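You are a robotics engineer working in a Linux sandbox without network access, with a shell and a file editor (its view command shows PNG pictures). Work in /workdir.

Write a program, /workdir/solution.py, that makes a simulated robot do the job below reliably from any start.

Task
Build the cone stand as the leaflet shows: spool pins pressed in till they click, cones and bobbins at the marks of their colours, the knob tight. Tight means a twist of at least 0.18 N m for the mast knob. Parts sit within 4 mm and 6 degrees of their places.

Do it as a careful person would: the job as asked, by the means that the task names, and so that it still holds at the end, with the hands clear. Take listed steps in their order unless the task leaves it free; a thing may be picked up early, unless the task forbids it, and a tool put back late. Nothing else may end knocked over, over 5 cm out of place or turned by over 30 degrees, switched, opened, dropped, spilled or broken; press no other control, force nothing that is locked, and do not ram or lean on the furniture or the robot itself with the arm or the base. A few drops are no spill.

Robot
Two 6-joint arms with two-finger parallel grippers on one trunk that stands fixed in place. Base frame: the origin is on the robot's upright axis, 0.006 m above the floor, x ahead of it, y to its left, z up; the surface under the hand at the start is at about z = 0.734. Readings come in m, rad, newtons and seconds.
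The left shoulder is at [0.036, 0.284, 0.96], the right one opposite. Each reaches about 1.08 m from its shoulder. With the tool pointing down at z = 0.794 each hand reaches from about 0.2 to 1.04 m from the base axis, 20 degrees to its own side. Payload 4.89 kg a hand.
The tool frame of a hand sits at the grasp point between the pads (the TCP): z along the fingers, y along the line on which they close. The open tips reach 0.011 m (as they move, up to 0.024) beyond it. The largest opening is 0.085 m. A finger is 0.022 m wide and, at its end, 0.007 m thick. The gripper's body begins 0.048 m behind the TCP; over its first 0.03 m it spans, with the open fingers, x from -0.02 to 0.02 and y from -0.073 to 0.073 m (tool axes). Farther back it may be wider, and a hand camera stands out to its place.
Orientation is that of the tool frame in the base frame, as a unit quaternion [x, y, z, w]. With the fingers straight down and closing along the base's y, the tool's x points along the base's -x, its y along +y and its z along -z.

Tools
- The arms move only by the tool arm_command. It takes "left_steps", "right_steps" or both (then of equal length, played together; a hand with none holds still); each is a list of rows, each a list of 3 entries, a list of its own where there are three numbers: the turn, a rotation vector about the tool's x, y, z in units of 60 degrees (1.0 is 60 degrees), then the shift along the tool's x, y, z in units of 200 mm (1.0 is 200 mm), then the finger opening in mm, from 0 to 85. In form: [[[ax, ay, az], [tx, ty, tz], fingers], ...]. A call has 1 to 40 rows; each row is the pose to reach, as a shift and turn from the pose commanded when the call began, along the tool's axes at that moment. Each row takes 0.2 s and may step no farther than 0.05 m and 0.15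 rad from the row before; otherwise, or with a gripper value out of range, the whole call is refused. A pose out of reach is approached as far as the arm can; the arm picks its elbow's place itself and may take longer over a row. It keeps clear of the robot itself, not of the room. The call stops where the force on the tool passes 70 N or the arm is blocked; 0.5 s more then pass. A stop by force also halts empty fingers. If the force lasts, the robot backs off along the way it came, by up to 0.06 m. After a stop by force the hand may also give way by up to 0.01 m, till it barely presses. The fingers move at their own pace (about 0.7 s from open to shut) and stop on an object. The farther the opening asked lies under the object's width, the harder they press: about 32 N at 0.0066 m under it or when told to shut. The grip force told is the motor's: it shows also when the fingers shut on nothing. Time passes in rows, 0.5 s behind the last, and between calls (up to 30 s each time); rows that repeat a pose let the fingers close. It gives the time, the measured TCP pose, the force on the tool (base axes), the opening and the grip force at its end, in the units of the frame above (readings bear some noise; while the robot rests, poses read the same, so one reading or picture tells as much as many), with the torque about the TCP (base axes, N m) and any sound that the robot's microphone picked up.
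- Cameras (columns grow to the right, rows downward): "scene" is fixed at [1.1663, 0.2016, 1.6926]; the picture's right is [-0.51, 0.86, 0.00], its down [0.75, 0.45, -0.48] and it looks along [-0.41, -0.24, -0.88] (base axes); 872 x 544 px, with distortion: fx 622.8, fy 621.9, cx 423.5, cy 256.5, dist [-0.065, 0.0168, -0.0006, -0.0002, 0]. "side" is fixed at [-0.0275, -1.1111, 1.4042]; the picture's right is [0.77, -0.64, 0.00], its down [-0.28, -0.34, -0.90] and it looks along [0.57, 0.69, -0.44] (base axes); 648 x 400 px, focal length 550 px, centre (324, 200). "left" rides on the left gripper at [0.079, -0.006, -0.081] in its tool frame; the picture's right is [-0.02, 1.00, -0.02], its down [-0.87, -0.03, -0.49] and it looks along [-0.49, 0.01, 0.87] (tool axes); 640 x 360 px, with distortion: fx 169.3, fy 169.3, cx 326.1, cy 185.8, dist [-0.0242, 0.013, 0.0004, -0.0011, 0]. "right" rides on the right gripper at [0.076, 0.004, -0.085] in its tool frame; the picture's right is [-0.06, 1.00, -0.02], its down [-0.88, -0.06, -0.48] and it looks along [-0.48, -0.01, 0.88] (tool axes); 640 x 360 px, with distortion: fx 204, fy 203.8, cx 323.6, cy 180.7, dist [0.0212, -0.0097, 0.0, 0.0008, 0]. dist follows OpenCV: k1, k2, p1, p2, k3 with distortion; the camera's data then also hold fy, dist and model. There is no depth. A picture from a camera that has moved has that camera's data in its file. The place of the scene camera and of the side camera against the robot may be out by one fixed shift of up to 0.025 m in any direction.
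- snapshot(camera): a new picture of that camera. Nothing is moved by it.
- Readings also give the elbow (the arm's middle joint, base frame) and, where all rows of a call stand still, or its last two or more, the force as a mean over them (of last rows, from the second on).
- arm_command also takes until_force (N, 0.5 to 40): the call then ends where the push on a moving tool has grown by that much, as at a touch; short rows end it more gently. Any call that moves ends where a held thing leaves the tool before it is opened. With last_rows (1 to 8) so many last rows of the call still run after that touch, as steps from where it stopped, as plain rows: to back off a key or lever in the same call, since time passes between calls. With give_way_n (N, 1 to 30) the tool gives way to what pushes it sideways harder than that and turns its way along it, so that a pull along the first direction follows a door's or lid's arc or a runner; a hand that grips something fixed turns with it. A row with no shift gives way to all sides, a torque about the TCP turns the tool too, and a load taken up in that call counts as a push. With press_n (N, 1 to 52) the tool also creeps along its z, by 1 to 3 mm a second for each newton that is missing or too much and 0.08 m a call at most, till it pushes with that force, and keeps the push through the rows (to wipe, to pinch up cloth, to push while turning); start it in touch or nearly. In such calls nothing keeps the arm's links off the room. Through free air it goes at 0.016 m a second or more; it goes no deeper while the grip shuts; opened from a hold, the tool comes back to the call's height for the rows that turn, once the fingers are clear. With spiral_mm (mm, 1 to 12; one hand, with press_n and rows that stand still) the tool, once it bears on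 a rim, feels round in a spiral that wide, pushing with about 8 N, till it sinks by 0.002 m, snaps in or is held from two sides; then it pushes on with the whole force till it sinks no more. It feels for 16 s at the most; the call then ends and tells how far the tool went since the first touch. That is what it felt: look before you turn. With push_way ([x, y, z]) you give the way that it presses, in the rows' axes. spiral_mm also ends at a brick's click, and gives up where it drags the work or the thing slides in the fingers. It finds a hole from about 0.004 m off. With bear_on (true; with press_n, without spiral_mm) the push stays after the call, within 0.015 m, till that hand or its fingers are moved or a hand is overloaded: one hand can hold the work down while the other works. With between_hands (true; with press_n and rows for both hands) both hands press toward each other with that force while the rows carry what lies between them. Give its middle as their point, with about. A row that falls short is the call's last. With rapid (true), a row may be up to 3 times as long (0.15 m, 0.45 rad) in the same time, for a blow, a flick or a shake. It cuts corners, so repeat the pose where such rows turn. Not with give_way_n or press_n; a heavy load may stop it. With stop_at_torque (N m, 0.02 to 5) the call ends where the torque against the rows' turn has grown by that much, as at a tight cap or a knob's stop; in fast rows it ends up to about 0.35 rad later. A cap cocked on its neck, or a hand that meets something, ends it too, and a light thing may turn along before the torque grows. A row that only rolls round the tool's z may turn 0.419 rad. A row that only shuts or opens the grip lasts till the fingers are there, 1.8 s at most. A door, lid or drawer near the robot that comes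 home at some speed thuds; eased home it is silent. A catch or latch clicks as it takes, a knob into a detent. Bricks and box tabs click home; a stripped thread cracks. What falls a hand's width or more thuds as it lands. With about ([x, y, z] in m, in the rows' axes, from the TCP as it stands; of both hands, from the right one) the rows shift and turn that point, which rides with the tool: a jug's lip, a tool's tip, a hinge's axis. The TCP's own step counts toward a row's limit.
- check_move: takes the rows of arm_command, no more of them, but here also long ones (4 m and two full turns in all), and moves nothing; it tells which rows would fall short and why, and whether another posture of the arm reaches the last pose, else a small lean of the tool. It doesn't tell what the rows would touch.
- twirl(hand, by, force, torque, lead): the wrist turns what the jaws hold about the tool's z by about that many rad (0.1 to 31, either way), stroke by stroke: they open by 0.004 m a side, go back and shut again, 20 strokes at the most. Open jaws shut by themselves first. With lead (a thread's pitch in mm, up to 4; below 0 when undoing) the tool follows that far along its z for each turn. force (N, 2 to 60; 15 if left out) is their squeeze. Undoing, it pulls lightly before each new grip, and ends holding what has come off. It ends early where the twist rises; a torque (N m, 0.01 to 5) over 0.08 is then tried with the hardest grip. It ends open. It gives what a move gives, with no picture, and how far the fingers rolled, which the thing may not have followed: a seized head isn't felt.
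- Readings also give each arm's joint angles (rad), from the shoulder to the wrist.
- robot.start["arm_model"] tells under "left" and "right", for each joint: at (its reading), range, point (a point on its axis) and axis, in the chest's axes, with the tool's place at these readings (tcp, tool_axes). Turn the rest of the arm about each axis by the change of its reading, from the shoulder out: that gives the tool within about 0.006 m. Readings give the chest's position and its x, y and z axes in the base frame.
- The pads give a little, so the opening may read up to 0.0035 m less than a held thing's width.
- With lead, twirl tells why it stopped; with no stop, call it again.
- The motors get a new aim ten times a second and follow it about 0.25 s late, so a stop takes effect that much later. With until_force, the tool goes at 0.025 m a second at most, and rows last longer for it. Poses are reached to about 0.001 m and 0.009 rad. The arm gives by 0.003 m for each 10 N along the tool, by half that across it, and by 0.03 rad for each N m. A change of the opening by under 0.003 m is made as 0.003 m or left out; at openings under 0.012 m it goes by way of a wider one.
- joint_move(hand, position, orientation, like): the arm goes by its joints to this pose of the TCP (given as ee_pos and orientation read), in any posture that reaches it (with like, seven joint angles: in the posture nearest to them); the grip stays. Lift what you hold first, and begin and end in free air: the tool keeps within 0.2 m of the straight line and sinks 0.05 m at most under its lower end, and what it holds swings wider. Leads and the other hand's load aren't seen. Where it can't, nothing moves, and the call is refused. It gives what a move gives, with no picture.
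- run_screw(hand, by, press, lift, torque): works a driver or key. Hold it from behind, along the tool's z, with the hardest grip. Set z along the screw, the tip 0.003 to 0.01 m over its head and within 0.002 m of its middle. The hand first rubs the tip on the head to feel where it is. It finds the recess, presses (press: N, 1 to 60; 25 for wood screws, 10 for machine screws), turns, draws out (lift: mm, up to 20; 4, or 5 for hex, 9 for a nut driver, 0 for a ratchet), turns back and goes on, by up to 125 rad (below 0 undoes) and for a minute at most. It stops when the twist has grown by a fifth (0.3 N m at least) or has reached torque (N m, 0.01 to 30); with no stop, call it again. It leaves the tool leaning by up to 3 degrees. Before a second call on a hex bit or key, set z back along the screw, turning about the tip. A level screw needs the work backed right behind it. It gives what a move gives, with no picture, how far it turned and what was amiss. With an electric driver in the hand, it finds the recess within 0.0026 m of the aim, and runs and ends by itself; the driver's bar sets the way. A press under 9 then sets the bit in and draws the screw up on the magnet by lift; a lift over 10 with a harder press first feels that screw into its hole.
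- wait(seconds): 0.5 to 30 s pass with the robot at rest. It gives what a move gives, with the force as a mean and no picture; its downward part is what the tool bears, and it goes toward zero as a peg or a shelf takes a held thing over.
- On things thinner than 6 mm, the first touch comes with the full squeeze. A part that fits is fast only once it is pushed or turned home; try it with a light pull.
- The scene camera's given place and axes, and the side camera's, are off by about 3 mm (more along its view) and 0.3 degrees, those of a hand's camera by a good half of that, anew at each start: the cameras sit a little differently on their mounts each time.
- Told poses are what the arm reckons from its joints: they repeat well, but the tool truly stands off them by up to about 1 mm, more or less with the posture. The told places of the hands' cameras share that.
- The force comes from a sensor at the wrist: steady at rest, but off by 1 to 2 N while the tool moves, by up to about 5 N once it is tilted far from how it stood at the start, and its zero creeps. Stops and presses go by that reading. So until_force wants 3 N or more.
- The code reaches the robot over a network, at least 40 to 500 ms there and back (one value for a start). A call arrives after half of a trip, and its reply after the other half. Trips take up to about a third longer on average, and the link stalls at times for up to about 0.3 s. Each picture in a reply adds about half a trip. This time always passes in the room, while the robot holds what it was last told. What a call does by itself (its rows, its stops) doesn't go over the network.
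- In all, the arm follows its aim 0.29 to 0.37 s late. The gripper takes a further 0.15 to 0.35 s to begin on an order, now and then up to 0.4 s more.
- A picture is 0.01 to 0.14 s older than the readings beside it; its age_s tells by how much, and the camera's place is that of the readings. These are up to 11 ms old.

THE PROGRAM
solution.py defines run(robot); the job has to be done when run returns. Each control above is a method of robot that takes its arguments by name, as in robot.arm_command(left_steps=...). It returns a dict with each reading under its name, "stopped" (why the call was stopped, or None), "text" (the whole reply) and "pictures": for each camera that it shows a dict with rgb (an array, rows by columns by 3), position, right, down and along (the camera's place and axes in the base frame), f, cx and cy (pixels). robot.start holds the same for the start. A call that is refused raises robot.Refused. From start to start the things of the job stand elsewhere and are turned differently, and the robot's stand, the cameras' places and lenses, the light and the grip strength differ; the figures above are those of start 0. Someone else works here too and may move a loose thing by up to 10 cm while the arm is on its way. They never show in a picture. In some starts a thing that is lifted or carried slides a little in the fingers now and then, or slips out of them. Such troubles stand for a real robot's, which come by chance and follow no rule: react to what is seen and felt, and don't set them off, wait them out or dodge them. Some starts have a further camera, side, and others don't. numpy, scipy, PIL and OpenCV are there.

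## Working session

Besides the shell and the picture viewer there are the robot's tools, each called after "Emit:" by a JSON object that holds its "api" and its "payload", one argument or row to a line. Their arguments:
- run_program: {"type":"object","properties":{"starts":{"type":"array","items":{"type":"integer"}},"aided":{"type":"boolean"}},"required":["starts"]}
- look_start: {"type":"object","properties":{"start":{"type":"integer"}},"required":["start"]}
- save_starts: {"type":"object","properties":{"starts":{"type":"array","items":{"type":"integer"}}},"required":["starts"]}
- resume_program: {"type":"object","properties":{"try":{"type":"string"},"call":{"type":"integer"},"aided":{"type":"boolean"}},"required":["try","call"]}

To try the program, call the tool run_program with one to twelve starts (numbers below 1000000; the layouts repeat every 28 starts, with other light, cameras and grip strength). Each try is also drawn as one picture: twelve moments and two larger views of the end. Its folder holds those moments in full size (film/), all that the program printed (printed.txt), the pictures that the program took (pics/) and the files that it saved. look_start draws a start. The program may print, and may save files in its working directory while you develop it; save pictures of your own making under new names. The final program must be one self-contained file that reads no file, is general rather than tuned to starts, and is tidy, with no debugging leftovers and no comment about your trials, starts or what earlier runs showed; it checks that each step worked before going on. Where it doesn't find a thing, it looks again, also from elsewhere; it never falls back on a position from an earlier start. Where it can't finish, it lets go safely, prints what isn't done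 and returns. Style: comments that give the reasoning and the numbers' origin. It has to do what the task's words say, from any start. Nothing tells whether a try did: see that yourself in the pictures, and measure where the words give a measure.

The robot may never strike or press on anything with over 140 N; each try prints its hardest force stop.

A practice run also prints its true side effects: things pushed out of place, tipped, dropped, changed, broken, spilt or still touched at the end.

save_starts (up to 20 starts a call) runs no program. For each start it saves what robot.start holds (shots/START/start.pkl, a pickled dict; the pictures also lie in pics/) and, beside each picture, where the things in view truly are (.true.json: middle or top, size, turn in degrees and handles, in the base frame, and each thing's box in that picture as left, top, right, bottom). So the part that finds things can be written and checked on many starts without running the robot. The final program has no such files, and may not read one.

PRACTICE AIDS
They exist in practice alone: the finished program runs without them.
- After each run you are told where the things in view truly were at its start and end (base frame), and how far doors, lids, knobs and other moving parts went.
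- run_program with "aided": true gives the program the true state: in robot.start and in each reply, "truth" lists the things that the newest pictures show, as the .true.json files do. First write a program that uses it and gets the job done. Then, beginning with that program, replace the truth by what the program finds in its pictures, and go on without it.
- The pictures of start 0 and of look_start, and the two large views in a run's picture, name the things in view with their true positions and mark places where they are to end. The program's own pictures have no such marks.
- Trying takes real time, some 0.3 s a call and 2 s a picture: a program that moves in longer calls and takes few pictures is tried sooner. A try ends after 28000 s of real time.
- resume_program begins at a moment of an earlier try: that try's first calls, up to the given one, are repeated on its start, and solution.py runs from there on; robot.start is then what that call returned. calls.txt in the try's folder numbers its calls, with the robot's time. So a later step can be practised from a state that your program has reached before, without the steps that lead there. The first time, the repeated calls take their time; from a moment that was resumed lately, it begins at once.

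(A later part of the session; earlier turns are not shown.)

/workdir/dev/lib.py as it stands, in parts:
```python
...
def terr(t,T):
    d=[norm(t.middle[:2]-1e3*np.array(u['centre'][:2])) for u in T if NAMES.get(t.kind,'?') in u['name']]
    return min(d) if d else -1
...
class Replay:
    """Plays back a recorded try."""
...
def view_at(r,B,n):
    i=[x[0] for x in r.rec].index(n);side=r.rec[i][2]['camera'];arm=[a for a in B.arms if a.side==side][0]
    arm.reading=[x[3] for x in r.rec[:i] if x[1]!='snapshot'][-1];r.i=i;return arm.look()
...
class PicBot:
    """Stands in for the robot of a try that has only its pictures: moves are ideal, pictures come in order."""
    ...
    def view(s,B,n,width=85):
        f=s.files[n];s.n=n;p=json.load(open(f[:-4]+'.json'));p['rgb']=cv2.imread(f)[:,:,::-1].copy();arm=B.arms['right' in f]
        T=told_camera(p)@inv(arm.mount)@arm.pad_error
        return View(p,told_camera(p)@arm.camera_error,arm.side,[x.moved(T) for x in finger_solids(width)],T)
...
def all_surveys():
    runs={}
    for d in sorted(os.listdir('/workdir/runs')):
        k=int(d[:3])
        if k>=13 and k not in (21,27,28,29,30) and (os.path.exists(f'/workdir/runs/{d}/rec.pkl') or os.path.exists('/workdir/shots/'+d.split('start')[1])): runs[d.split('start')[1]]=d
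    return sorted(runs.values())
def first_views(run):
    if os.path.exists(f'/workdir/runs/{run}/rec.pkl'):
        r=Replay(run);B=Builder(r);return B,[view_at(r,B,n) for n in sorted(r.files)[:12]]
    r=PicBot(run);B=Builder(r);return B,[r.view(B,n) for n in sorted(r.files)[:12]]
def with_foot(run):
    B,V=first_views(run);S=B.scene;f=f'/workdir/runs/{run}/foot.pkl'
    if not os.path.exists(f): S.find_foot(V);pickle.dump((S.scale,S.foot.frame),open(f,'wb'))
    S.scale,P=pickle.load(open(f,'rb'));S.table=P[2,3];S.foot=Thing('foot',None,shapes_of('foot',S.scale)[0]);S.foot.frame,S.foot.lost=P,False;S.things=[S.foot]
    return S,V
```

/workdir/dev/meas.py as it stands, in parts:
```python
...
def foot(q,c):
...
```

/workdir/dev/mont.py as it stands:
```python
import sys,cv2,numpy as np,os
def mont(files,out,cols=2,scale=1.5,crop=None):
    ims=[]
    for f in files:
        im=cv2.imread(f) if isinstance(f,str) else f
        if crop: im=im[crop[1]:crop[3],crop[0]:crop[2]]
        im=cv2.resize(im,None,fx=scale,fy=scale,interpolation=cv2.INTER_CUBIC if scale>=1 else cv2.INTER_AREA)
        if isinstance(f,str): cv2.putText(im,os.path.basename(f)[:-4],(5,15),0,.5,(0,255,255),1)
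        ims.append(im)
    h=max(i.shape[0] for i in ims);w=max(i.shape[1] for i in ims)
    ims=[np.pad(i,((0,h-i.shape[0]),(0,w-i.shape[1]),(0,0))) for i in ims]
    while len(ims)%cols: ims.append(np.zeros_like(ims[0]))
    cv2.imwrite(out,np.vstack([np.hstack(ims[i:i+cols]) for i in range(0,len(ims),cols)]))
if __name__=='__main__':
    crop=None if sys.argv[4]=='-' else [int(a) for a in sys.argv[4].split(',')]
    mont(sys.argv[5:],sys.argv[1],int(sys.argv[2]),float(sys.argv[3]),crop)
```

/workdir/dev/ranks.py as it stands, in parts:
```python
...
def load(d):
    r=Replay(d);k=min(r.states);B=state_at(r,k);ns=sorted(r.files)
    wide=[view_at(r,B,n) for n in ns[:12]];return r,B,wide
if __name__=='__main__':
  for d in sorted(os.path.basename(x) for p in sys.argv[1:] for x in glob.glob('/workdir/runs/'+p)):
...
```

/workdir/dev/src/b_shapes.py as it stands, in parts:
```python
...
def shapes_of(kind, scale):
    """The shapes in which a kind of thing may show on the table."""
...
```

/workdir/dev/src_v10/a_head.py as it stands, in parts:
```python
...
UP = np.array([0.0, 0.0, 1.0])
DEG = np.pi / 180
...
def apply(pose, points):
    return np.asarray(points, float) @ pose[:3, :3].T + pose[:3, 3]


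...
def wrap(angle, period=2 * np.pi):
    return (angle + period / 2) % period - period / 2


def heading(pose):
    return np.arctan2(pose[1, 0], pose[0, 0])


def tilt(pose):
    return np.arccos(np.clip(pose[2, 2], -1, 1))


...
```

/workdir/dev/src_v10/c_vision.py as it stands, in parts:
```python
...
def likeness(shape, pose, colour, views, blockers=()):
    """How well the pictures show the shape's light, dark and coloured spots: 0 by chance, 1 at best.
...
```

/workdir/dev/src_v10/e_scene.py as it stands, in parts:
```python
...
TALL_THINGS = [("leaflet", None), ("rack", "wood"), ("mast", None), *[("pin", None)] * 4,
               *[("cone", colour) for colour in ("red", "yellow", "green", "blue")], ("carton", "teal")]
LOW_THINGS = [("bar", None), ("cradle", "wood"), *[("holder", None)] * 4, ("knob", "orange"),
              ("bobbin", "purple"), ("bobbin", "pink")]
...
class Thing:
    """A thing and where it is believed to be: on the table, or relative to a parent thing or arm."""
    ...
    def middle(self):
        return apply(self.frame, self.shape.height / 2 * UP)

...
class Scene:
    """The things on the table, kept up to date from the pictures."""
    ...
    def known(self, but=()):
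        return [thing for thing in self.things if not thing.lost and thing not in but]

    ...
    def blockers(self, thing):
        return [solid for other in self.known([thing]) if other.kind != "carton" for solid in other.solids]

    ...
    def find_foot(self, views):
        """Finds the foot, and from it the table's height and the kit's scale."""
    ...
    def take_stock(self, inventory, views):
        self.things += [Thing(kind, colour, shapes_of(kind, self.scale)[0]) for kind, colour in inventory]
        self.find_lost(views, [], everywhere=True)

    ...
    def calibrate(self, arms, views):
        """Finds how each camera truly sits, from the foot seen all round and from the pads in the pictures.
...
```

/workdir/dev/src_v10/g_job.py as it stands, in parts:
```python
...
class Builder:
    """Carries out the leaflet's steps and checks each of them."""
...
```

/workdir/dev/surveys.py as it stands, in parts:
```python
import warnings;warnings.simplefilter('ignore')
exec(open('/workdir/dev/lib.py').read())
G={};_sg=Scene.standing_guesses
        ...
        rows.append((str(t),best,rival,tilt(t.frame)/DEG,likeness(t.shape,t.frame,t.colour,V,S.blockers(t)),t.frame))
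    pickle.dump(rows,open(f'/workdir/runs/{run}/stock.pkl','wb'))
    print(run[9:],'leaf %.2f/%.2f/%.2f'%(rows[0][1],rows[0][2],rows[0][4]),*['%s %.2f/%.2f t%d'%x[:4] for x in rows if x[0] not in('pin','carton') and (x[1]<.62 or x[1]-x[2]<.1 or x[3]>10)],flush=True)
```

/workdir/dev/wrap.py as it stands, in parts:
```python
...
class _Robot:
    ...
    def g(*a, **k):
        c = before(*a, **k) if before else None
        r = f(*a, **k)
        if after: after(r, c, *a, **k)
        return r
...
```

```bash
cd /workdir; sed -n 260,710p dev/src/g_job.py
```

```text
        self.foot_drawn = self.inspected = False

    # ------------------------------------------------------------ getting about and looking

    def travel(self, arm, goal):
        """Takes a hand to a goal. Only one arm is ever out over the table."""
        for mover, aim in [(other, other.rest) for other in self.arms if other is not arm] + [(arm, goal)]:
            if mover is not arm and norm(mover.pose[:3] - aim[:3]) < 20:
                continue
            if not mover.held and mover.opening == 0 and mover.width > 3:
                # A step that broke off has left the fingers shut on something that is to stay.
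                mover.fingers(min(round(mover.width) + 14, 85))
            try:
                if self.scene.things:
                    mover.move(route(Relief(self.scene), mover, aim))
                else:
                    above = raised(mover.pose, max(aim[2] - mover.pose[2], 0))
                    mover.move([*straight(mover.pose, above), *straight(above, aim), aim])
            except Bump:
                self.scene.unsafe = max(self.scene.unsafe, mover.pose[2])
                raise

    def overview(self, yaw):
        """Pictures of the whole table from 280 mm up, well above the mast."""
        views = []
        for arm, tracks in zip(self.arms, ((400, 110), (-540, -200))):
            for y, row in zip(tracks, ((570, 720, 860), (860, 720, 570))):
                for x in row:
                    views.append(self.look_from(arm, arm.drawn_in(np.array([[x + 60 * abs(yaw), y, 1020.0, yaw, 0]]))[0]))
        return views

    def look_from(self, arm, pose):
        self.travel(arm, clear_above(Relief(self.scene), arm, pose) if arm.held else arm.unwound(pose))
        return arm.look(wide=True)

    def look_round(self, arm, target, angles, distance):
        """Pictures of a place from several (yaw, lean) in degrees, reckoned from the arm's own direction."""
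        relief, bearing = Relief(self.scene), np.arctan2(*(target - arm.shoulder)[1::-1])
        return [self.look_from(arm, vantage(relief, arm, target, bearing + yaw * DEG, lean * DEG, distance))
                for yaw, lean in angles]

    def survey(self):
        """Finds what is tall, so that the hands can get close to the foot, and then the rest."""
        scene, wide = self.scene, self.overview(next(self.search_yaws))
        scene.find_foot(wide)
        scene.take_stock(TALL_THINGS, wide)
        self.find_lost()
        self.study_foot(wide)
        scene.take_stock(LOW_THINGS, wide)
        self.find_lost()
        scene.widen()
        scene.remember(wide)
        self.planner = Planner(scene, self.arms)
        return True

    def study_foot(self, wide):
        """Calibrates the cameras on close pictures of the foot from all sides, and reads the colours of its marks."""
        scene = self.scene
        angles = (130, -25), (70, 0), (0, 15), (-70, -20), (-130, 0)
        views = wide + [view for arm in self.arms for view in self.look_round(arm, scene.foot.middle, angles, 230)]
        scene.calibrate(self.arms, views)
        self.marks = {"bobbin": scene.colours_of_marks(views, PEGS, 12.4, ("pink", "purple")),
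                      "cone": scene.colours_of_marks(views, DOTS, 3, ("red", "yellow", "green", "blue"))}

    def inspect(self):
        """Checks the work so far in a new overview, and keeps it for later searches."""
        views = self.overview(0)
        self.scene.audit(views)
        self.scene.remember(views)
        return True

    def find_lost(self):
        """Looks for lost things round their last places, then all over the table."""
        scene = self.scene

        def missing():
            return [thing for thing in scene.things if thing.lost and thing.kind in (*ENTRIES, "foot")]

        for thing in scene.things:
            if thing.lost and thing.local is not None:
                place = np.r_[thing.middle[:2], scene.table] if thing.airborne else thing.middle
                arm = min(self.arms, key=lambda arm: norm(place - arm.shoulder) + norm(place - arm.pose[:3]))
                views = self.look_round(arm, place, ((0, -16), (70, 8), (-70, 8)), 290)
                # The nearest of the earlier pictures are taken again, so that what has changed stands out.
                nearest = sorted(scene.earlier_views, key=lambda view: norm(view.eye - place) + 1000 * ~view.sees(place[None])[0])
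                earlier = [view for view in scene.earlier_views if view in nearest[:7] and thing.kind in ENTRIES]
                views += [self.look_from(self.arms[view.side == "right"], tool_pose(view.tool)) for view in earlier]
                scene.find_lost(views, earlier, everywhere=False)
        if missing():
            scene.find_lost(self.overview(next(self.search_yaws)), scene.earlier_views, everywhere=True)
        if missing():
            raise Setback(f"the {missing()[0]} is not to be seen")
        # What is only in the way goes on being avoided where it was last seen.
        for thing in scene.things:
            if thing.lost and thing.local is not None:
                thing.lost, thing.alarms = False, thing.alarms + 1

    def glance(self, arm):
        view = arm.look()
        self.scene.refresh(view)
        return view

    def insist_on_known(self):
        for thing in self.scene.things:
            if thing.lost and thing.local is not None:
                raise Setback(f"the {thing} is not where it was")

    # ------------------------------------------------------------ picking and placing

    def grasp(self, move):
        """Looks at the part from just above it, lowers the fingers round it by feel and shuts them."""
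        arm, part, grip, planned = move.arm, move.part, move.grip, move.part.frame
        rise = headroom(part.shape, planned, move.pose, grip)
        arm.opening = min(arm.opening, grip.opening)
        self.travel(arm, raised(move.pose, rise))
        arm.fingers(grip.opening)
        view = self.glance(arm)
        # A pin is best placed by its rack.
        anchor = part.parent or part
        seen = self.scene.sight(anchor, [view], 1.2)
        anchor.lost |= seen.merit < GONE and seen.share > 0.3 and anchor.alarms < 2
        self.insist_on_known()
        if seen.merit > FOUND and seen.share > 0.3:
            anchor.frame = seen.frame
        pose = arm.unwound(tool_pose(part.frame @ inv(planned) @ tool_frame(move.pose)))
        if arm.feel([raised(pose, rise - HOVER + 8)], pose, 7, 6):
            short = arm.pose[2] - pose[2]
            if short > 2.5:
                self.scene.miss(part, pose)
                arm.lift(rise - short)
                raise Setback(f"the fingers met something {short:.0f} mm short of the {part}")
            # A touch of the tips on the table in the last bit is no harm; they are eased off it.
            arm.feel([], raised(arm.pose, 0.8), 7, 1)
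        arm.fingers(0)
        # The pads give, so the opening reads up to 3.5 mm under a held thing's width.
        if abs(arm.width - grip.width) > 4:
            width = arm.width
            self.scene.miss(part, pose)
            arm.fingers(grip.opening)
            arm.lift(rise)
            raise Setback(f"the fingers shut to {width:.0f} mm on the {part}, not to {grip.width:.0f}")
        return pose, rise

    def pick(self, move):
        arm = move.arm
        pose, rise = self.grasp(move)
        if not move.seat.holds(move.part.frame):
            # A part that was hard to see here need not be so in its next place.
            move.part.alarms = 0
        # The pads centre and square the part; along them it stays where it was.
        off = frame(apply(inv(arm.frame), pose[:3]) * (1, 0, 1), (0, arm.pose[4] - pose[4], 0))
        move.part.attach(arm, arm.frame @ off @ inv(move.grip.frame))
        arm.held, arm.grip, self.move = move.part, move.grip, move._replace(pose=pose)
        arm.lift(rise)

    def check_grip(self, arm, view):
        """Sees whether the held part has sagged in the fingers.

        One picture can't tell a slide downward from one along the pads, so the likelier one is
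        taken. Only the bar is long enough to show a swing. A bright pin shows too little; see sound_pin.
        """
        part = arm.held
        pivot = view.tool @ frame(pad_middle(arm.width))

        def sagged(values, _=None):
            return frame(-values[0] * UP) @ pivot @ frame((0, values[1], 0), (0, values[2], 0)) @ inv(pivot) @ part.frame

        still, loose = (fit(part.shape, sagged, spread, [view], self.scene.blockers(part), play=0.05)
                        for spread in ((0.3, 0.3, 1e-4), (5, 0.3, 0.08 if part.kind == "bar" else 1e-4)))
        if part.kind != "pin" and loose.score > max(still.score + 0.15, GONE) and loose.values[0] > -2:
            part.frame = sagged(loose.values)

    def place(self, arm, seat):
        part, scene = arm.held, self.scene
        holding = self.planner.holding_pose(arm, seat)
        if holding is None:
            raise Jam(f"the {part} cannot be brought to its place as it is held")
        turned = inv(seat.frame()) @ tool_frame(holding) @ part.local
        turn = min(symmetries(part.shape, part.kind), key=lambda each: norm((each - turned)[:3, :3]))
        entry = apply(inv(turn), (0, 0, 0))
        shift = np.zeros(3)

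        def aim(rise):
            goal = seat.frame(rise) @ turn @ inv(part.local)
            return shifted(arm.unwound(tool_pose(goal, apply(part.local, entry))), shift)

        self.travel(arm, aim(seat.depth + HOVER))
        view = self.glance(arm)
        self.check_grip(arm, view)
        self.insist_on_known()
        # The arm stands up to 1 mm off its told pose; a good view of the foot from here shows by how much.
        seen = scene.sight(scene.foot, [view], 0.4)
        if seat.base and seen.merit > FOUND and seen.share > 0.4:
            shift = (seen.frame @ inv(scene.foot.frame) @ seat.frame() - seat.frame())[:3, 3]
        pinning = seat.base and part.kind == "pin"
        if pinning:
            self.sound_pin(arm, aim(seat.depth))
        arm.clicked = False
        self.thread_in(arm, seat, aim)
        # From here on the seat keeps the part, even if the pads lose it.
        arm.held = None
        if pinning and not arm.clicked:
            # Harder than this, a pin only slides through the pads.
            arm.press(aim(0)[2], 24)
        seat.fill(part)
        if pinning and arm.clicked:
            seat.clinch()
        arm.fingers(arm.grip.opening)
        arm.lift(headroom(part.shape, part.frame, arm.pose, arm.grip))
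        if seat.base:
            self.confirm(seat, self.glance(arm))

    @staticmethod
    def sound_pin(arm, rim):
        """Feels how far a pin has slid in the fingers, by setting it on the boss's top 10 mm beside the hole.

        Its catch is only 11 mm under the rim, so a pin that has sagged would be taken to have missed the hole.
        """
        beside = shifted(rim, 10 * unit((arm.shoulder - rim[:3]) * (1, 1, 0)))
        if not arm.feel([raised(beside, HOVER - 6)], raised(beside, -14), 5, 1.5):
            arm.lift(14 + HOVER)
            raise Jam("the pin does not meet its boss")
        arm.held.frame = frame((rim[2] - arm.pose[2]) * UP) @ arm.held.frame
        arm.lift(6)

    @staticmethod
    def thread_in(arm, seat, aim):
        """Lowers the held part into its seat by feel; where it stops short, it hops a little aside and tries again."""
        part, home = arm.held, aim(0)
        # Short rows keep a touch light, as the arm runs on for 0.3 s after it.
        pace = max((seat.depth + 16) / 28, 1.2)
        ahead, across = circle(1, 0, count=4)[:2] @ frame(turn=home[3] * UP)[:3, :3].T
        level, centre, dodge, pattern = np.inf, np.zeros(3), np.zeros(3), []
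        stops = [aim(seat.depth + 6)]
        while arm.feel(stops, shifted(aim(-10), dodge), 5, pace):
            gap = arm.pose[2] - home[2]
            if gap < seat.threaded:
                return
            if gap < level - 4:
                # The first rim, or a lower one, as the bar meets first the mast's stud and then its tenon.
                level, centre, pattern = gap, dodge, list(search_pattern(ENTRIES[part.kind][2]))
            if not (pattern and seat.base):
                break
            stops = [shifted(aim(level + 3), dodge)]
            dodge = centre + pattern.pop(0) @ (ahead, across)
            stops.append(shifted(aim(level + 3), dodge))
        gap = arm.pose[2] - home[2]
        arm.lift(seat.depth + HOVER - gap)
        raise Jam(f"the {part} does not get home; it ends {gap:.0f} mm above its seat")

    def press_pin(self, seat):
        """Presses a pin that rests on its catch from above, with the tips of the shut fingers."""
        top = apply(seat.frame(), seat.part.shape.height * UP)
        arm, home = thumb_pose(Relief(self.scene, [seat.part]), self.arms, top)
        self.travel(arm, raised(home, seat.proud + HOVER))
        arm.fingers(0)
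        arm.clicked = False
        if arm.feel([], raised(home, -2), 5, 1.5):
            arm.press(home[2], 40)
        arm.lift(home[2] + seat.proud + HOVER - arm.pose[2])
        if not arm.clicked:
            raise seat.lose("does not click")
        seat.clinch()

    def confirm(self, seat, view):
        """Checks in a picture that a part is in its seat, and gives its height above home.

        The bright pins and mast show too little from above; the click and the feel tell for them.
        """
        seen = self.scene.sight(seat.part, [view], (0.4, 0.4, 3, 0.01, 0.005, 0.005))
        if seat.kind not in POSTS and not (seen.merit > GONE and seat.holds(seen.frame)):
            raise seat.lose("is not to be seen in its seat")
        return (seen.frame - seat.frame())[2, 3]

    def set_down(self, arm):
        """Stands the held part on a free spot of the table, or else puts it back."""
        spots = self.planner.free_spots(arm.held, arm.pose, arm.held.kind not in POSTS)
        for spot in [spot for spot in spots if self.planner.holding_pose(arm, spot) is not None][:1]:
            with contextlib.suppress(Jam):
                self.place(arm, spot)
        if arm.held:
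            self.put_back(arm)

    def put_back(self, arm):
        """Lowers the held part where it was taken, till it bears on something, and lets go."""
        part, pose = arm.held, self.move.pose
        self.travel(arm, raised(pose, 2 * HOVER))
        arm.feel([], raised(pose, -10), 5, 2)
        arm.held, part.lost = None, True
        part.attach(None, part.frame)
        self.scene.miss(part, pose)
        arm.fingers(arm.grip.opening)
        arm.lift(headroom(part.shape, part.frame, arm.pose, arm.grip))

    # ------------------------------------------------------------ the leaflet's steps

    def seats_for(self, kind):
        scene = self.scene

        def seat(base, offset, colour=None):
            return Seat(kind, base, frame(scene.scale * np.array(offset)), scene.scale, colour)

        pins, masts = ([each.part for each in scene.seats if each.kind == post] for post in POSTS)
        if kind == "bobbin":
            return [seat(scene.foot, (*at, PLATE_TOP), colour) for at, colour in zip(PEGS, self.marks[kind])]
        if kind == "pin":
            return [seat(scene.foot, (*at, PLATE_TOP)) for at in BOSSES]
        if kind == "holder":
            return [seat(pin, (0, 0, BOSS_TOP - PLATE_TOP)) for pin in pins]
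        if kind == "cone":
            return [seat(pin, (0, 0, BOSS_TOP + 4 - PLATE_TOP), colour) for pin, colour in zip(pins, self.marks[kind])]
        if kind == "mast":
            return [seat(scene.foot, (*SOCKET, PLATE_TOP))]
        return [seat(masts[0], (0, 0, MAST_SHOULDER + 12 * (kind == "knob")))]

    def advance(self):
        """Brings one part to its seat, or nearer to it. True once no seat is empty."""
        self.find_lost()
        for seat, part in itertools.product(self.scene.seats, self.scene.loose()):
            # What has fallen into its seat stays there. Only the fingers can tell for the faint pins and
            # mast, and for a bobbin, whose empty mark looks much like it; these are put in anew.
            if not seat.part and seat.takes(part) and seat.holds(part.frame) and part.kind not in ("bobbin", *POSTS):
                seat.fill(part)
        for seat in self.scene.seats:
            if seat.kind == "pin" and seat.part and seat.proud:
                self.press_pin(seat)
        if self.scene.suspect:
            for arm in self.arms:
                if arm.held:
                    self.set_down(arm)
            self.inspect()
        empty = [seat for seat in self.scene.seats if not seat.part]
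        if not empty:
            return True
        if not any(arm.held for arm in self.arms):
            self.jams = 0
            # What has left its seat is put back before the leaflet's later steps go on.
            self.pick(self.planner.choose([seat for seat in empty if seat.kind == empty[0].kind]))
        try:
            self.place(self.move.arm, self.move.seat)
        except Jam:
            # After a second jam the part is taken anew, as it or its seat may be otherwise than is believed.
            self.jams += 1
            self.scene.suspect |= self.jams > 1
            raise
        return False

    def draw_foot_near(self):
        """Slides the foot by its socket where the mast would otherwise stand out of reach."""
        self.find_lost()
        move = None if self.foot_drawn else self.planner.foot_move()
        if move:
            arm, foot = move.arm, move.part
            pose, rise = self.grasp(move)
            goal = tool_pose(move.seat.frame() @ inv(foot.frame) @ tool_frame(pose))
            goal[3] = pose[3] + wrap(goal[3] - pose[3])
            foot.frame, foot.lost, self.foot_drawn = move.seat.frame(), True, True
            arm.move(np.linspace(pose, goal, 20))
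            arm.fingers(move.grip.opening)
            arm.lift(rise)
        return True

    def tighten(self):
        """Screws the knob down; True if it is felt to be tight and seen to be down on the bar."""
        scene, seat = self.scene, self.scene.seats[-1]
        relief = Relief(scene, [each.part for each in scene.seats[-3:]])
        # The pads stay 2.5 mm higher than on the table, so that they never rub on the bar.
        arm, grip, stroke = knob_stroke(relief, self.arms, grips_of("knob", scene.scale), seat.frame(2.5))
        middle = stroke[len(stroke) // 2]
        self.travel(arm, raised(middle, 20 + HOVER))
        arm.fingers(grip.opening)
        self.confirm(seat, self.glance(arm))
        self.insist_on_known()
        blocked = arm.feel([raised(middle, 25)], middle, 7, 5)
        tight = not blocked and Twister(arm, grip, stroke, seat.frame()[:3, 3]).run_down()
        arm.lift(20 + HOVER)
        seat.part.frame = seat.frame(0 if tight else seat.proud / 2)
        if self.confirm(seat, self.glance(arm)) > 3 or not tight:
            raise Setback("the knob does not get tight")
        seat.clinch()
        return True

    def keep_at(self, step, tries):
        """Repeats a step till it is done; after a setback the next try begins with a new look."""
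        reason = "the step does not come to an end"
        for _ in range(tries):
            try:
                if step():
                    return
            except Setback as setback:
                reason = str(setback)
                print("Setback:", reason)
                if isinstance(setback, Bump):
                    # All things are checked before the next try. What two such checks miss is not pushed against again.
                    self.scene.suspect, self.bumps = True, self.bumps + 1
                    if self.bumps > 2:
                        break
        raise Setback(reason)

    def build(self):
        self.keep_at(self.survey, 3)
        for kind in ENTRIES:
            # The foot is drawn near while it is light, and once the holders are out of its way.
            if kind == "cone":
                self.keep_at(self.draw_foot_near, 3)
            # The cones are checked while no bar is over them; the new pictures also show up a mast or bar that falls.
            if kind == "mast":
                self.keep_at(lambda: self.advance() and self.inspect(), 10)
            seats = self.seats_for(kind)
            self.scene.seats += seats
            self.keep_at(self.advance, 8 + 3 * len(seats))
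        self.keep_at(lambda: self.advance() and self.tighten(), 8)
        self.keep_at(lambda: self.advance() and self.inspect(), 10)
        self.inspected = True

    def withdraw(self):
        """Puts back whatever is still held and takes both hands away from the table."""
        for arm in self.arms:
            if arm.held:
                self.put_back(arm)
        self.travel(self.arms[0], self.arms[0].rest)
        return True

    def undone(self):
        if not self.planner:
            return ["no part placed"]
        seats, faults = {seat.part: seat for seat in self.scene.seats}, []
        for part in [thing for thing in self.scene.things if thing.kind in ENTRIES]:
            if part not in seats:
                faults.append(f"{part} not placed")
            elif seats[part].proud:
                faults.append(f"{part} not driven home")
            elif part in self.scene.unconfirmed:
                faults.append(f"{part} not seen in its seat")
        return faults + ["no last check"] * (not self.inspected)


def run(robot):
    builder = Builder(robot)
    for stage in (builder.build, lambda: builder.keep_at(builder.withdraw, 3)):
        try:
            stage()
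        except Exception as trouble:
            # Whatever has ended the work, the hands still have to let go and get clear.
            print("Stopped:", repr(trouble))
    print("Not done: " + ", ".join(builder.undone()) if builder.undone() else "The cone stand is built.")
```

```bash
cd /workdir; ls shots | tr '\n' ' '; echo; ls shots/236 shots/236/pics; python - <<'E'
import json
d=json.load(open('shots/236/pics/000_scene.true.json'))
print(type(d)); 
L=d if isinstance(d,list) else d.get('things',d)
for t in L: print(t['name'],t.get('centre'))
E
nproc; free -g
```

```text
0 1 10 11 12 13 14 15 16 17 18 19 2 20 201 202 203 204 205 206 207 208 209 21 210 211 212 213 214 215 216 217 218 219 22 220 221 222 223 224 225 226 227 228 229 23 230 231 232 233 234 235 236 237 24 25 26 27 3 4 5 6 7 8 9 
shots/236:
pics
start.pkl

shots/236/pics:
000_left.json
000_left.png
000_left.true.json
000_right.json
000_right.png
000_right.true.json
000_scene.json
000_scene.png
000_scene.true.json
000_side.json
000_side.png
000_side.true.json
<class 'dict'>
cone stand foot [0.824, -0.247, 0.769]
cone holder [0.63, -0.333, 0.765]
thread cone [0.82, 0.089, 0.796]
cone holder [0.931, -0.668, 0.765]
thread cone [0.688, -0.124, 0.796]
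cone holder [0.952, -0.449, 0.765]
thread cone [0.97, -0.036, 0.796]
cone holder [0.676, -0.665, 0.765]
thread cone [0.68, 0.041, 0.796]
wound bobbin [0.628, -0.081, 0.754]
wound bobbin [0.67, -0.302, 0.754]
guide mast [0.721, -0.553, 0.843]
thread guide bar [0.776, 0.215, 0.766]
spool pin [0.844, -0.448, 0.789]
spool pin [0.818, -0.475, 0.789]
spool pin [0.792, -0.502, 0.789]
2
               total        used        free      shared  buff/cache   available
Mem:               3           0           3           0           0           3
Swap:              0           0           0
```

```bash
cd /workdir; cat > dev/surveys2.py <<'E'
import warnings;warnings.simplefilter('ignore')
exec(open('/workdir/dev/lib.py').read())
G={};_sg=Scene.standing_guesses
def sg(s,t,*a): G[t]=list(_sg(s,t,*a));return G[t]
Scene.standing_guesses=sg
def views22(run):
    if os.path.exists(f'/workdir/runs/{run}/rec.pkl'):
        r=Replay(run);B=Builder(r);return B,[view_at(r,B,n) for n in sorted(r.files)[:22]]
    r=PicBot(run);B=Builder(r);return B,[r.view(B,n) for n in sorted(r.files)[:22]]
def truth(run):
    T=[]
    for f in glob.glob('/workdir/shots/%s/pics/*.true.json'%run.split('start')[1]): T+=json.load(open(f))['things']
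    return T
def full(run):
    B,W=views22(run);V=W[:12];S=B.scene;f=f'/workdir/runs/{run}/foot.pkl'
    if not os.path.exists(f): S.find_foot(V);pickle.dump((S.scale,S.foot.frame),open(f,'wb'))
    S.scale,P=pickle.load(open(f,'rb'));S.table=P[2,3];S.foot=Thing('foot',None,shapes_of('foot',S.scale)[0]);S.foot.frame,S.foot.lost=P,False;S.things=[S.foot]
    S.take_stock(TALL_THINGS,V);S.calibrate(B.arms,W);S.take_stock(LOW_THINGS,V)
    return B,S,V
if __name__=='__main__':
  for run in all_surveys()[::-1][int(sys.argv[1])::2] if len(sys.argv[1])==1 else sys.argv[1:]:
    G.clear();rows=[];t0=time.time()
    try: B,S,V=full(run)
    except Exception as e: print(run,'ERR',repr(e),flush=True);continue
    T=truth(run)
    for t in S.things[1:]:
        if t.lost: rows.append((str(t),0,0,0,0,None,-1));continue
        def same(g,o): return norm(apply(g.frame,g.shape.height/2*UP)[:2]-o.middle[:2])<12 and (t.kind!='rack' or abs(wrap(heading(g.frame)-heading(o.frame)))<1)
        best=max([g.merit for g in G[t] if same(g,t)],default=0)
        rival=max([g.merit for g in G[t] if not any(same(g,o) for o in S.known() if str(o)==str(t))],default=0)
        rows.append((str(t),best,rival,tilt(t.frame)/DEG,likeness(t.shape,t.frame,t.colour,V,S.blockers(t)),t.frame,terr(t,T)))
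    pickle.dump(rows,open(f'/workdir/runs/{run}/stock.pkl','wb'))
    print(run[9:],'%ds leaf %.2f/%.2f'%(time.time()-t0,rows[0][1],rows[0][2]),*['%s %.2f/%.2f t%d e%d'%(*x[:4],x[6]) for x in rows if x[0] not in('pin','carton') and (x[1]<.6 or x[1]-x[2]<.08 or x[3]>10 or x[6]>6)],flush=True)
E
export OMP_NUM_THREADS=1 OPENBLAS_NUM_THREADS=1
python dev/surveys2.py 031_start236 026_start226 > /tmp/s0.txt 2>&1 &
python dev/surveys2.py 024_start201 024_start208 > /tmp/s1.txt 2>&1; wait; cat /tmp/s0.txt /tmp/s1.txt
```

```text
236 71s leaf 0.86/0.00
226 78s leaf 0.92/0.00 cradle 0.74/0.71 t0 e-1
201 67s leaf 0.89/0.00
208 71s leaf 0.92/0.58
```

```bash
cd /workdir
export OMP_NUM_THREADS=1 OPENBLAS_NUM_THREADS=1
nohup python dev/surveys2.py 0 > /tmp/s0.txt 2>&1 &
nohup python dev/surveys2.py 1 > /tmp/s1.txt 2>&1 &
cat dev/src/a_head.py dev/src/b_shapes.py
```

```text
"""Builds the cone stand in the leaflet's order.

Bobbins, spool pins, cone holders, cones, mast, guide bar, knob.

Every thing has a small model of convex solids and edges. The models are matched
to the hand cameras' pictures to find the things, to see how a part sits in the
fingers and to check its seat, and they make the height map in which grips and
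paths are planned. Lengths are in mm, angles in rad and forces in N; frames are
4 x 4 matrices.
"""
import contextlib
import copy
import itertools
from collections import namedtuple
from functools import cached_property, lru_cache

import cv2
import numpy as np
from numpy.linalg import inv, norm
from scipy import fft, ndimage
from scipy.optimize import linear_sum_assignment
from scipy.spatial import ConvexHull
from scipy.spatial.transform import Rotation

UP = np.array([0.0, 0.0, 1.0])
DEG = np.pi / 180


class Setback(Exception):
    """A step did not work out; after a new look it may be tried again."""


class Jam(Setback):
    """The held part does not go into its seat."""


class Bump(Setback):
    """The arm has met something on a way that was taken to be clear."""


# ---------------------------------------------------------------- frames

def frame(at=(0, 0, 0), turn=(0, 0, 0)):
    """The frame at a point, turned by a rotation vector."""
    result = np.eye(4)
    result[:3, :3] = cv2.Rodrigues(np.array(turn, float))[0]
    result[:3, 3] = at
    return result


def zoom(scale):
    return np.diag([scale, scale, scale, 1.0])


def apply(pose, points):
    return np.asarray(points, float) @ pose[:3, :3].T + pose[:3, 3]


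def unit(vectors):
    return vectors / (norm(vectors, axis=-1, keepdims=True) + 1e-12)


def wrap(angle, period=2 * np.pi):
    return (angle + period / 2) % period - period / 2


def heading(pose):
    return np.arctan2(pose[1, 0], pose[0, 0])


def tilt(pose):
    return np.arccos(np.clip(pose[2, 2], -1, 1))


def circle(radius, z, at=(0, 0), count=24):
    angle = np.arange(count) * 2 * np.pi / count
    return np.c_[at[0] + radius * np.cos(angle), at[1] + radius * np.sin(angle), np.full(count, z)]


def oblong(half_x, half_y, z, at=(0, 0)):
    return np.array([(at[0] + i * half_x, at[1] + j * half_y, z)
                     for i, j in ((1, 1), (-1, 1), (-1, -1), (1, -1))], float)


# ---------------------------------------------------------------- models

class Solid:
    """A convex body, as corners and as bounding planes (normal, offset)."""

    def __init__(self, corners, planes=None):
        self.corners = np.asarray(corners, float)
        self.planes = np.unique(ConvexHull(self.corners).equations.round(5), axis=0) if planes is None else planes
        self.middle = (self.corners.min(0) + self.corners.max(0)) / 2
        self.radius = norm(self.corners - self.middle, axis=1).max()

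    def moved(self, pose):
        return Solid(apply(pose, self.corners), self.planes @ inv(pose))


def buried(points, solids, depth):
    """Which points lie that deep inside one of the solids."""
    return np.any([(points @ solid.planes[:, :3].T + solid.planes[:, 3] < -depth).all(1) for solid in solids], 0)


def hidden(points, eye, solids, grow):
    """Which points have one of the solids, grown by a margin, between them and the eye."""
    result = np.zeros(len(points), bool)
    rays = eye - points
    along = unit(rays)
    for solid in solids:
        offset = eye - solid.middle
        near = np.flatnonzero(offset @ offset - (along @ offset) ** 2 < (solid.radius + 2 * abs(grow)) ** 2)
        if len(near):
            normals = solid.planes[:, :3].T
            rate = rays[near] @ normals + 1e-9
            crossing = (grow - points[near] @ normals - solid.planes[:, 3]) / rate
            enters = np.where(rate < 0, crossing, 0).max(1)
            leaves = np.where(rate > 0, crossing, 1).min(1)
            result[near] |= enters < leaves
    return result


class Shape:
    """A thing's solids, its edges (rows of point and tangent) and its spots (point, tone, paint)."""

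    def __init__(self, scale=1.0, spacing=3.0):
        self.scale, self.spacing = scale, spacing
        self.solids, self.drums = [], []
        self.lines = np.zeros((0, 6))
        self.spots = np.zeros((0, 5))

    def stroke(self, start, end):
        count = max(2, int(norm(end - start) / self.spacing))
        share = np.linspace(0, 1, count + 2)[1:-1, None]
        return np.c_[(start + share * (end - start)) * self.scale, np.tile(unit(end - start), (count, 1))]

    def line(self, start, end):
        self.lines = np.vstack([self.lines, self.stroke(np.array(start, float), np.array(end, float))])
        return self

    def loop(self, corners):
        for start, end in zip(corners, np.roll(corners, 1, axis=0)):
            self.line(start, end)
        return self

    def ring(self, radius, z, at=(0, 0)):
        count = max(10, int(2 * np.pi * radius / self.spacing))
        tangents = np.cross(UP, circle(1, 0, count=count))
        self.lines = np.vstack([self.lines, np.c_[circle(radius, z, at, count) * self.scale, tangents]])
        return self

    def body(self, *corners):
        self.solids.append(Solid(np.vstack(corners) * self.scale))
        return self

    def drum(self, low, high, at=(0, 0)):
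        """A round body between two (radius, z); its outline depends on the viewer."""
        self.drums.append((low, high, np.array(at, float)))
        return self.body(circle(*low, at), circle(*high, at))

    def block(self, half_x, half_y, bottom, top, at=(0, 0)):
        low, high = oblong(half_x, half_y, bottom, at), oblong(half_x, half_y, top, at)
        for start, end in zip(low, high):
            self.line(start, end)
        return self.loop(low).loop(high).body(low, high)

    def mark(self, *points, tone=0.0, paint=0.0):
        """Spots that are light (tone over 0) or dark, or that bear the thing's colour (paint over 0) or don't."""
        points = np.vstack(points) * self.scale
        self.spots = np.vstack([self.spots, np.c_[points, np.tile((tone, paint), (len(points), 1)) / len(points)]])
        return self

    def edges(self, eye):
        """The edges that the shape itself does not hide from an eye given in its own frame."""
        found = [self.lines]
        for (r0, z0), (r1, z1), at in self.drums:
            away = eye / self.scale - (*at, z0)
            facing = (r0 + (r1 - r0) / (z1 - z0) * away[2]) / (norm(away[:2]) + 1e-9)
            if abs(facing) < 1:
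                for angle in np.arctan2(away[1], away[0]) + np.arccos(facing) * np.array([-1, 1]):
                    out = np.array([np.cos(angle), np.sin(angle)])
                    found.append(self.stroke(np.r_[at + r0 * out, z0], np.r_[at + r1 * out, z1]))
        found = np.vstack(found)
        return found[~hidden(found[:, :3], eye, self.solids, -0.15)]

    @cached_property
    def corners(self):
        return np.vstack([solid.corners for solid in self.solids])

    @cached_property
    def surface(self):
        return skin(self.solids, 4)

    @cached_property
    def height(self):
        return self.corners[:, 2].max()

    @cached_property
    def radius(self):
        return norm(self.corners[:, :2], axis=1).max()


# The kit's nominal measures, taken from close-up pictures. All of its parts share one
# scale, which is measured on the foot. Each origin is the middle of the underside.
PLATE_TOP, BOSS_TOP, SOCKET_TOP = 14, 30, 44
BOSSES = [(78 * k, -2.5) for k in (-1.5, -0.5, 0.5, 1.5)]
DOTS = [(x, -47.5) for x, _ in BOSSES]
PEGS = [(-78, -54.5), (78, -54.5)]
SOCKET = (0, 53.5)
MAST_SHOULDER = 165
RACK_PINS = [(47 + 40 * k - 82, 0, 5) for k in range(4)]
RACK_MAST = (-82, 0, 5)


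def foot_shape(scale):
    foot = Shape(scale, 4)
    rounded = [circle(18, z, at[:2], 16) for at in oblong(137, 54.5, 0) for z in (0, PLATE_TOP - 1)]
    foot.body(*rounded).body(oblong(140, 70, 0), oblong(140, 70, PLATE_TOP))
    for side in (-1, 1):
        foot.line((-135, 72.5 * side, 13), (135, 72.5 * side, 13)).line((155 * side, -53, 13), (155 * side, 53, 13))
    for boss, dot in zip(BOSSES, DOTS):
        foot.drum((16, PLATE_TOP), (16, BOSS_TOP), boss).ring(16, PLATE_TOP, boss).ring(16, BOSS_TOP, boss)
        foot.ring(4.3, BOSS_TOP, boss).ring(7, 14.3, dot)
    for peg in PEGS:
        foot.drum((2.5, PLATE_TOP), (2.5, 35), peg).ring(10.8, 14.3, peg).ring(14, 14.3, peg)
    return foot.block(14.3, 10.3, PLATE_TOP, SOCKET_TOP, SOCKET).loop(oblong(9.3, 5.3, SOCKET_TOP, SOCKET))


def bar_shape(scale):
    # Long straight edges are found all over the room, so the hub and the white eyelets get most of the points.
    bar = Shape(scale, 10).block(135, 7, 0, 12)
    bar.spacing = 2
    bar.block(12.25, 9.75, 0, 12).loop(oblong(6.25, 3.9, 12))
    for x, _ in BOSSES:
        bar.ring(5, 13, (x, 0)).ring(2.4, 13, (x, 0))
        bar.mark(circle(3.5, 13, (x, 0), 6), tone=1).mark((x - 12, 0, 12), (x + 12, 0, 12), tone=-1)
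    return bar.line((135, -7, 12), (135, 7, 12)).line((-135, -7, 12), (-135, 7, 12))


def wheel_shape(scale, radius, height):
    wheel = Shape(scale, 2).drum((radius - 0.2, 0), (radius - 0.2, height))
    wheel.ring(radius, 0.5).ring(radius, height).ring(3, height)
    wheel.mark(circle(radius - 4.5, 0), paint=1).mark(circle(radius - 4.5, height), paint=1)
    return wheel.mark(circle(radius + 12, height), paint=-0.5)


def pin_shape(scale):
    pin = Shape(scale, 2).drum((3.9, 2), (3.9, 73)).drum((2, 0), (3.9, 2)).drum((3.9, 73), (2, 75))
    return pin.ring(3.4, 1).ring(3.4, 74)


def holder_shape(scale):
    holder = Shape(scale).drum((26, 0), (26, 4)).drum((17.5, 4), (14.8, 32)).drum((14.8, 32), (12, 35))
    for z in (0, 35):
        holder.ring(4.4, z).mark(circle(9, z), tone=1).mark(circle(1.5, z, count=6), tone=-1)
    return holder.ring(26, 4).ring(17.5, 4).ring(12.5, 35).ring(25.3, 0)


def cone_shape(scale):
    cone = Shape(scale).drum((22, 0), (21, 10)).drum((28.2, 10), (20.7, 88)).drum((14, 88), (13, 100))
    cone.ring(28.2, 10).ring(20.7, 88).ring(13, 100).ring(9.3, 100)
    return cone.mark(circle(22.6, 70), circle(18, 88), paint=1)


def mast_shape(scale):
    mast = Shape(scale, 4).block(9, 5, 0, MAST_SHOULDER)
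    mast.spacing = 1.5
    return mast.block(6, 3.75, MAST_SHOULDER, 175.5).drum((2.6, 175.5), (2.6, 190)).ring(2.3, 190)


def rack_shape(scale):
    rack = Shape(scale, 5).block(82.5, 25, 0, 24.5, (22.5, 0)).block(22.5, 25, 0, 4, (-82.5, 0))
    rack.block(14.6, 10.8, 4, 29, RACK_MAST)
    rack.mark(oblong(17, 19, 4, RACK_MAST), paint=0.5)
    return rack.mark(*[oblong(x, 16, 24.5, (22.5, 0)) for x in (15, 45, 75)], paint=1)


def cradle_shape(scale, upturned):
    plate, ridge = ((10, 14), (0, 10)) if upturned else ((0, 4), (4, 14))
    cradle = Shape(scale, 5).block(90, 25, *plate).block(5, 25, *ridge, (-70, 0)).block(5, 25, *ridge, (70, 0))
    return cradle.mark(*[oblong(x, 16, plate[1]) for x in (15, 45, 84)], paint=1)


def leaflet_shape():
    """An A3 sheet (420 x 297) that leans back by 30 degrees on a strut; its lower part is in view.

    The two dark pictures of its lowest row tell it from the table's long edges.
    """
    def face(columns, rows):
        return np.array([(0.5 * up, y, 2 + 0.868 * up) for y in columns for up in rows])

    leaflet = Shape(1, 8).body([(x, y, z) for x, z in ((0, 0), (0, 2), (148, 259), (220, 0)) for y in (-210, 210)])
    leaflet.line(*face((-210, 210), [0])).line(*face([-210], (0, 148))).line(*face([210], (0, 148)))
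    leaflet.loop(face((-173, -30), (12, 79))[[0, 1, 3, 2]])
    leaflet.mark(face(range(-160, -39, 20), (20, 66)), face(range(70, 131, 10), [28]), tone=-1)
    return leaflet.mark(face((-190, -10, 30, 165, 190), (20, 28, 66)), tone=1)


def carton_shape():
    """The carton is only to be avoided: room for it on any face, round the middle of its colour."""
    carton = Shape().body(circle(90, 0, count=12), circle(90, 140, count=12))
    return carton.mark(*[circle(radius, z, count=8) for radius in (10, 25) for z in (25, 50)], paint=1)


@lru_cache(maxsize=None)
def shapes_of(kind, scale):
    """The shapes in which a kind of thing may show on the table."""
    if kind == "cradle":
        return [cradle_shape(scale, False), cradle_shape(scale, True)]
    makers = {"foot": foot_shape, "bar": bar_shape, "pin": pin_shape, "holder": holder_shape, "cone": cone_shape,
              "mast": mast_shape, "rack": rack_shape,
              "bobbin": lambda s: wheel_shape(s, 10.5, 12), "knob": lambda s: wheel_shape(s, 13.3, 14.5),
              "leaflet": lambda s: leaflet_shape(), "carton": lambda s: carton_shape()}
    return [makers[kind](scale)]
```

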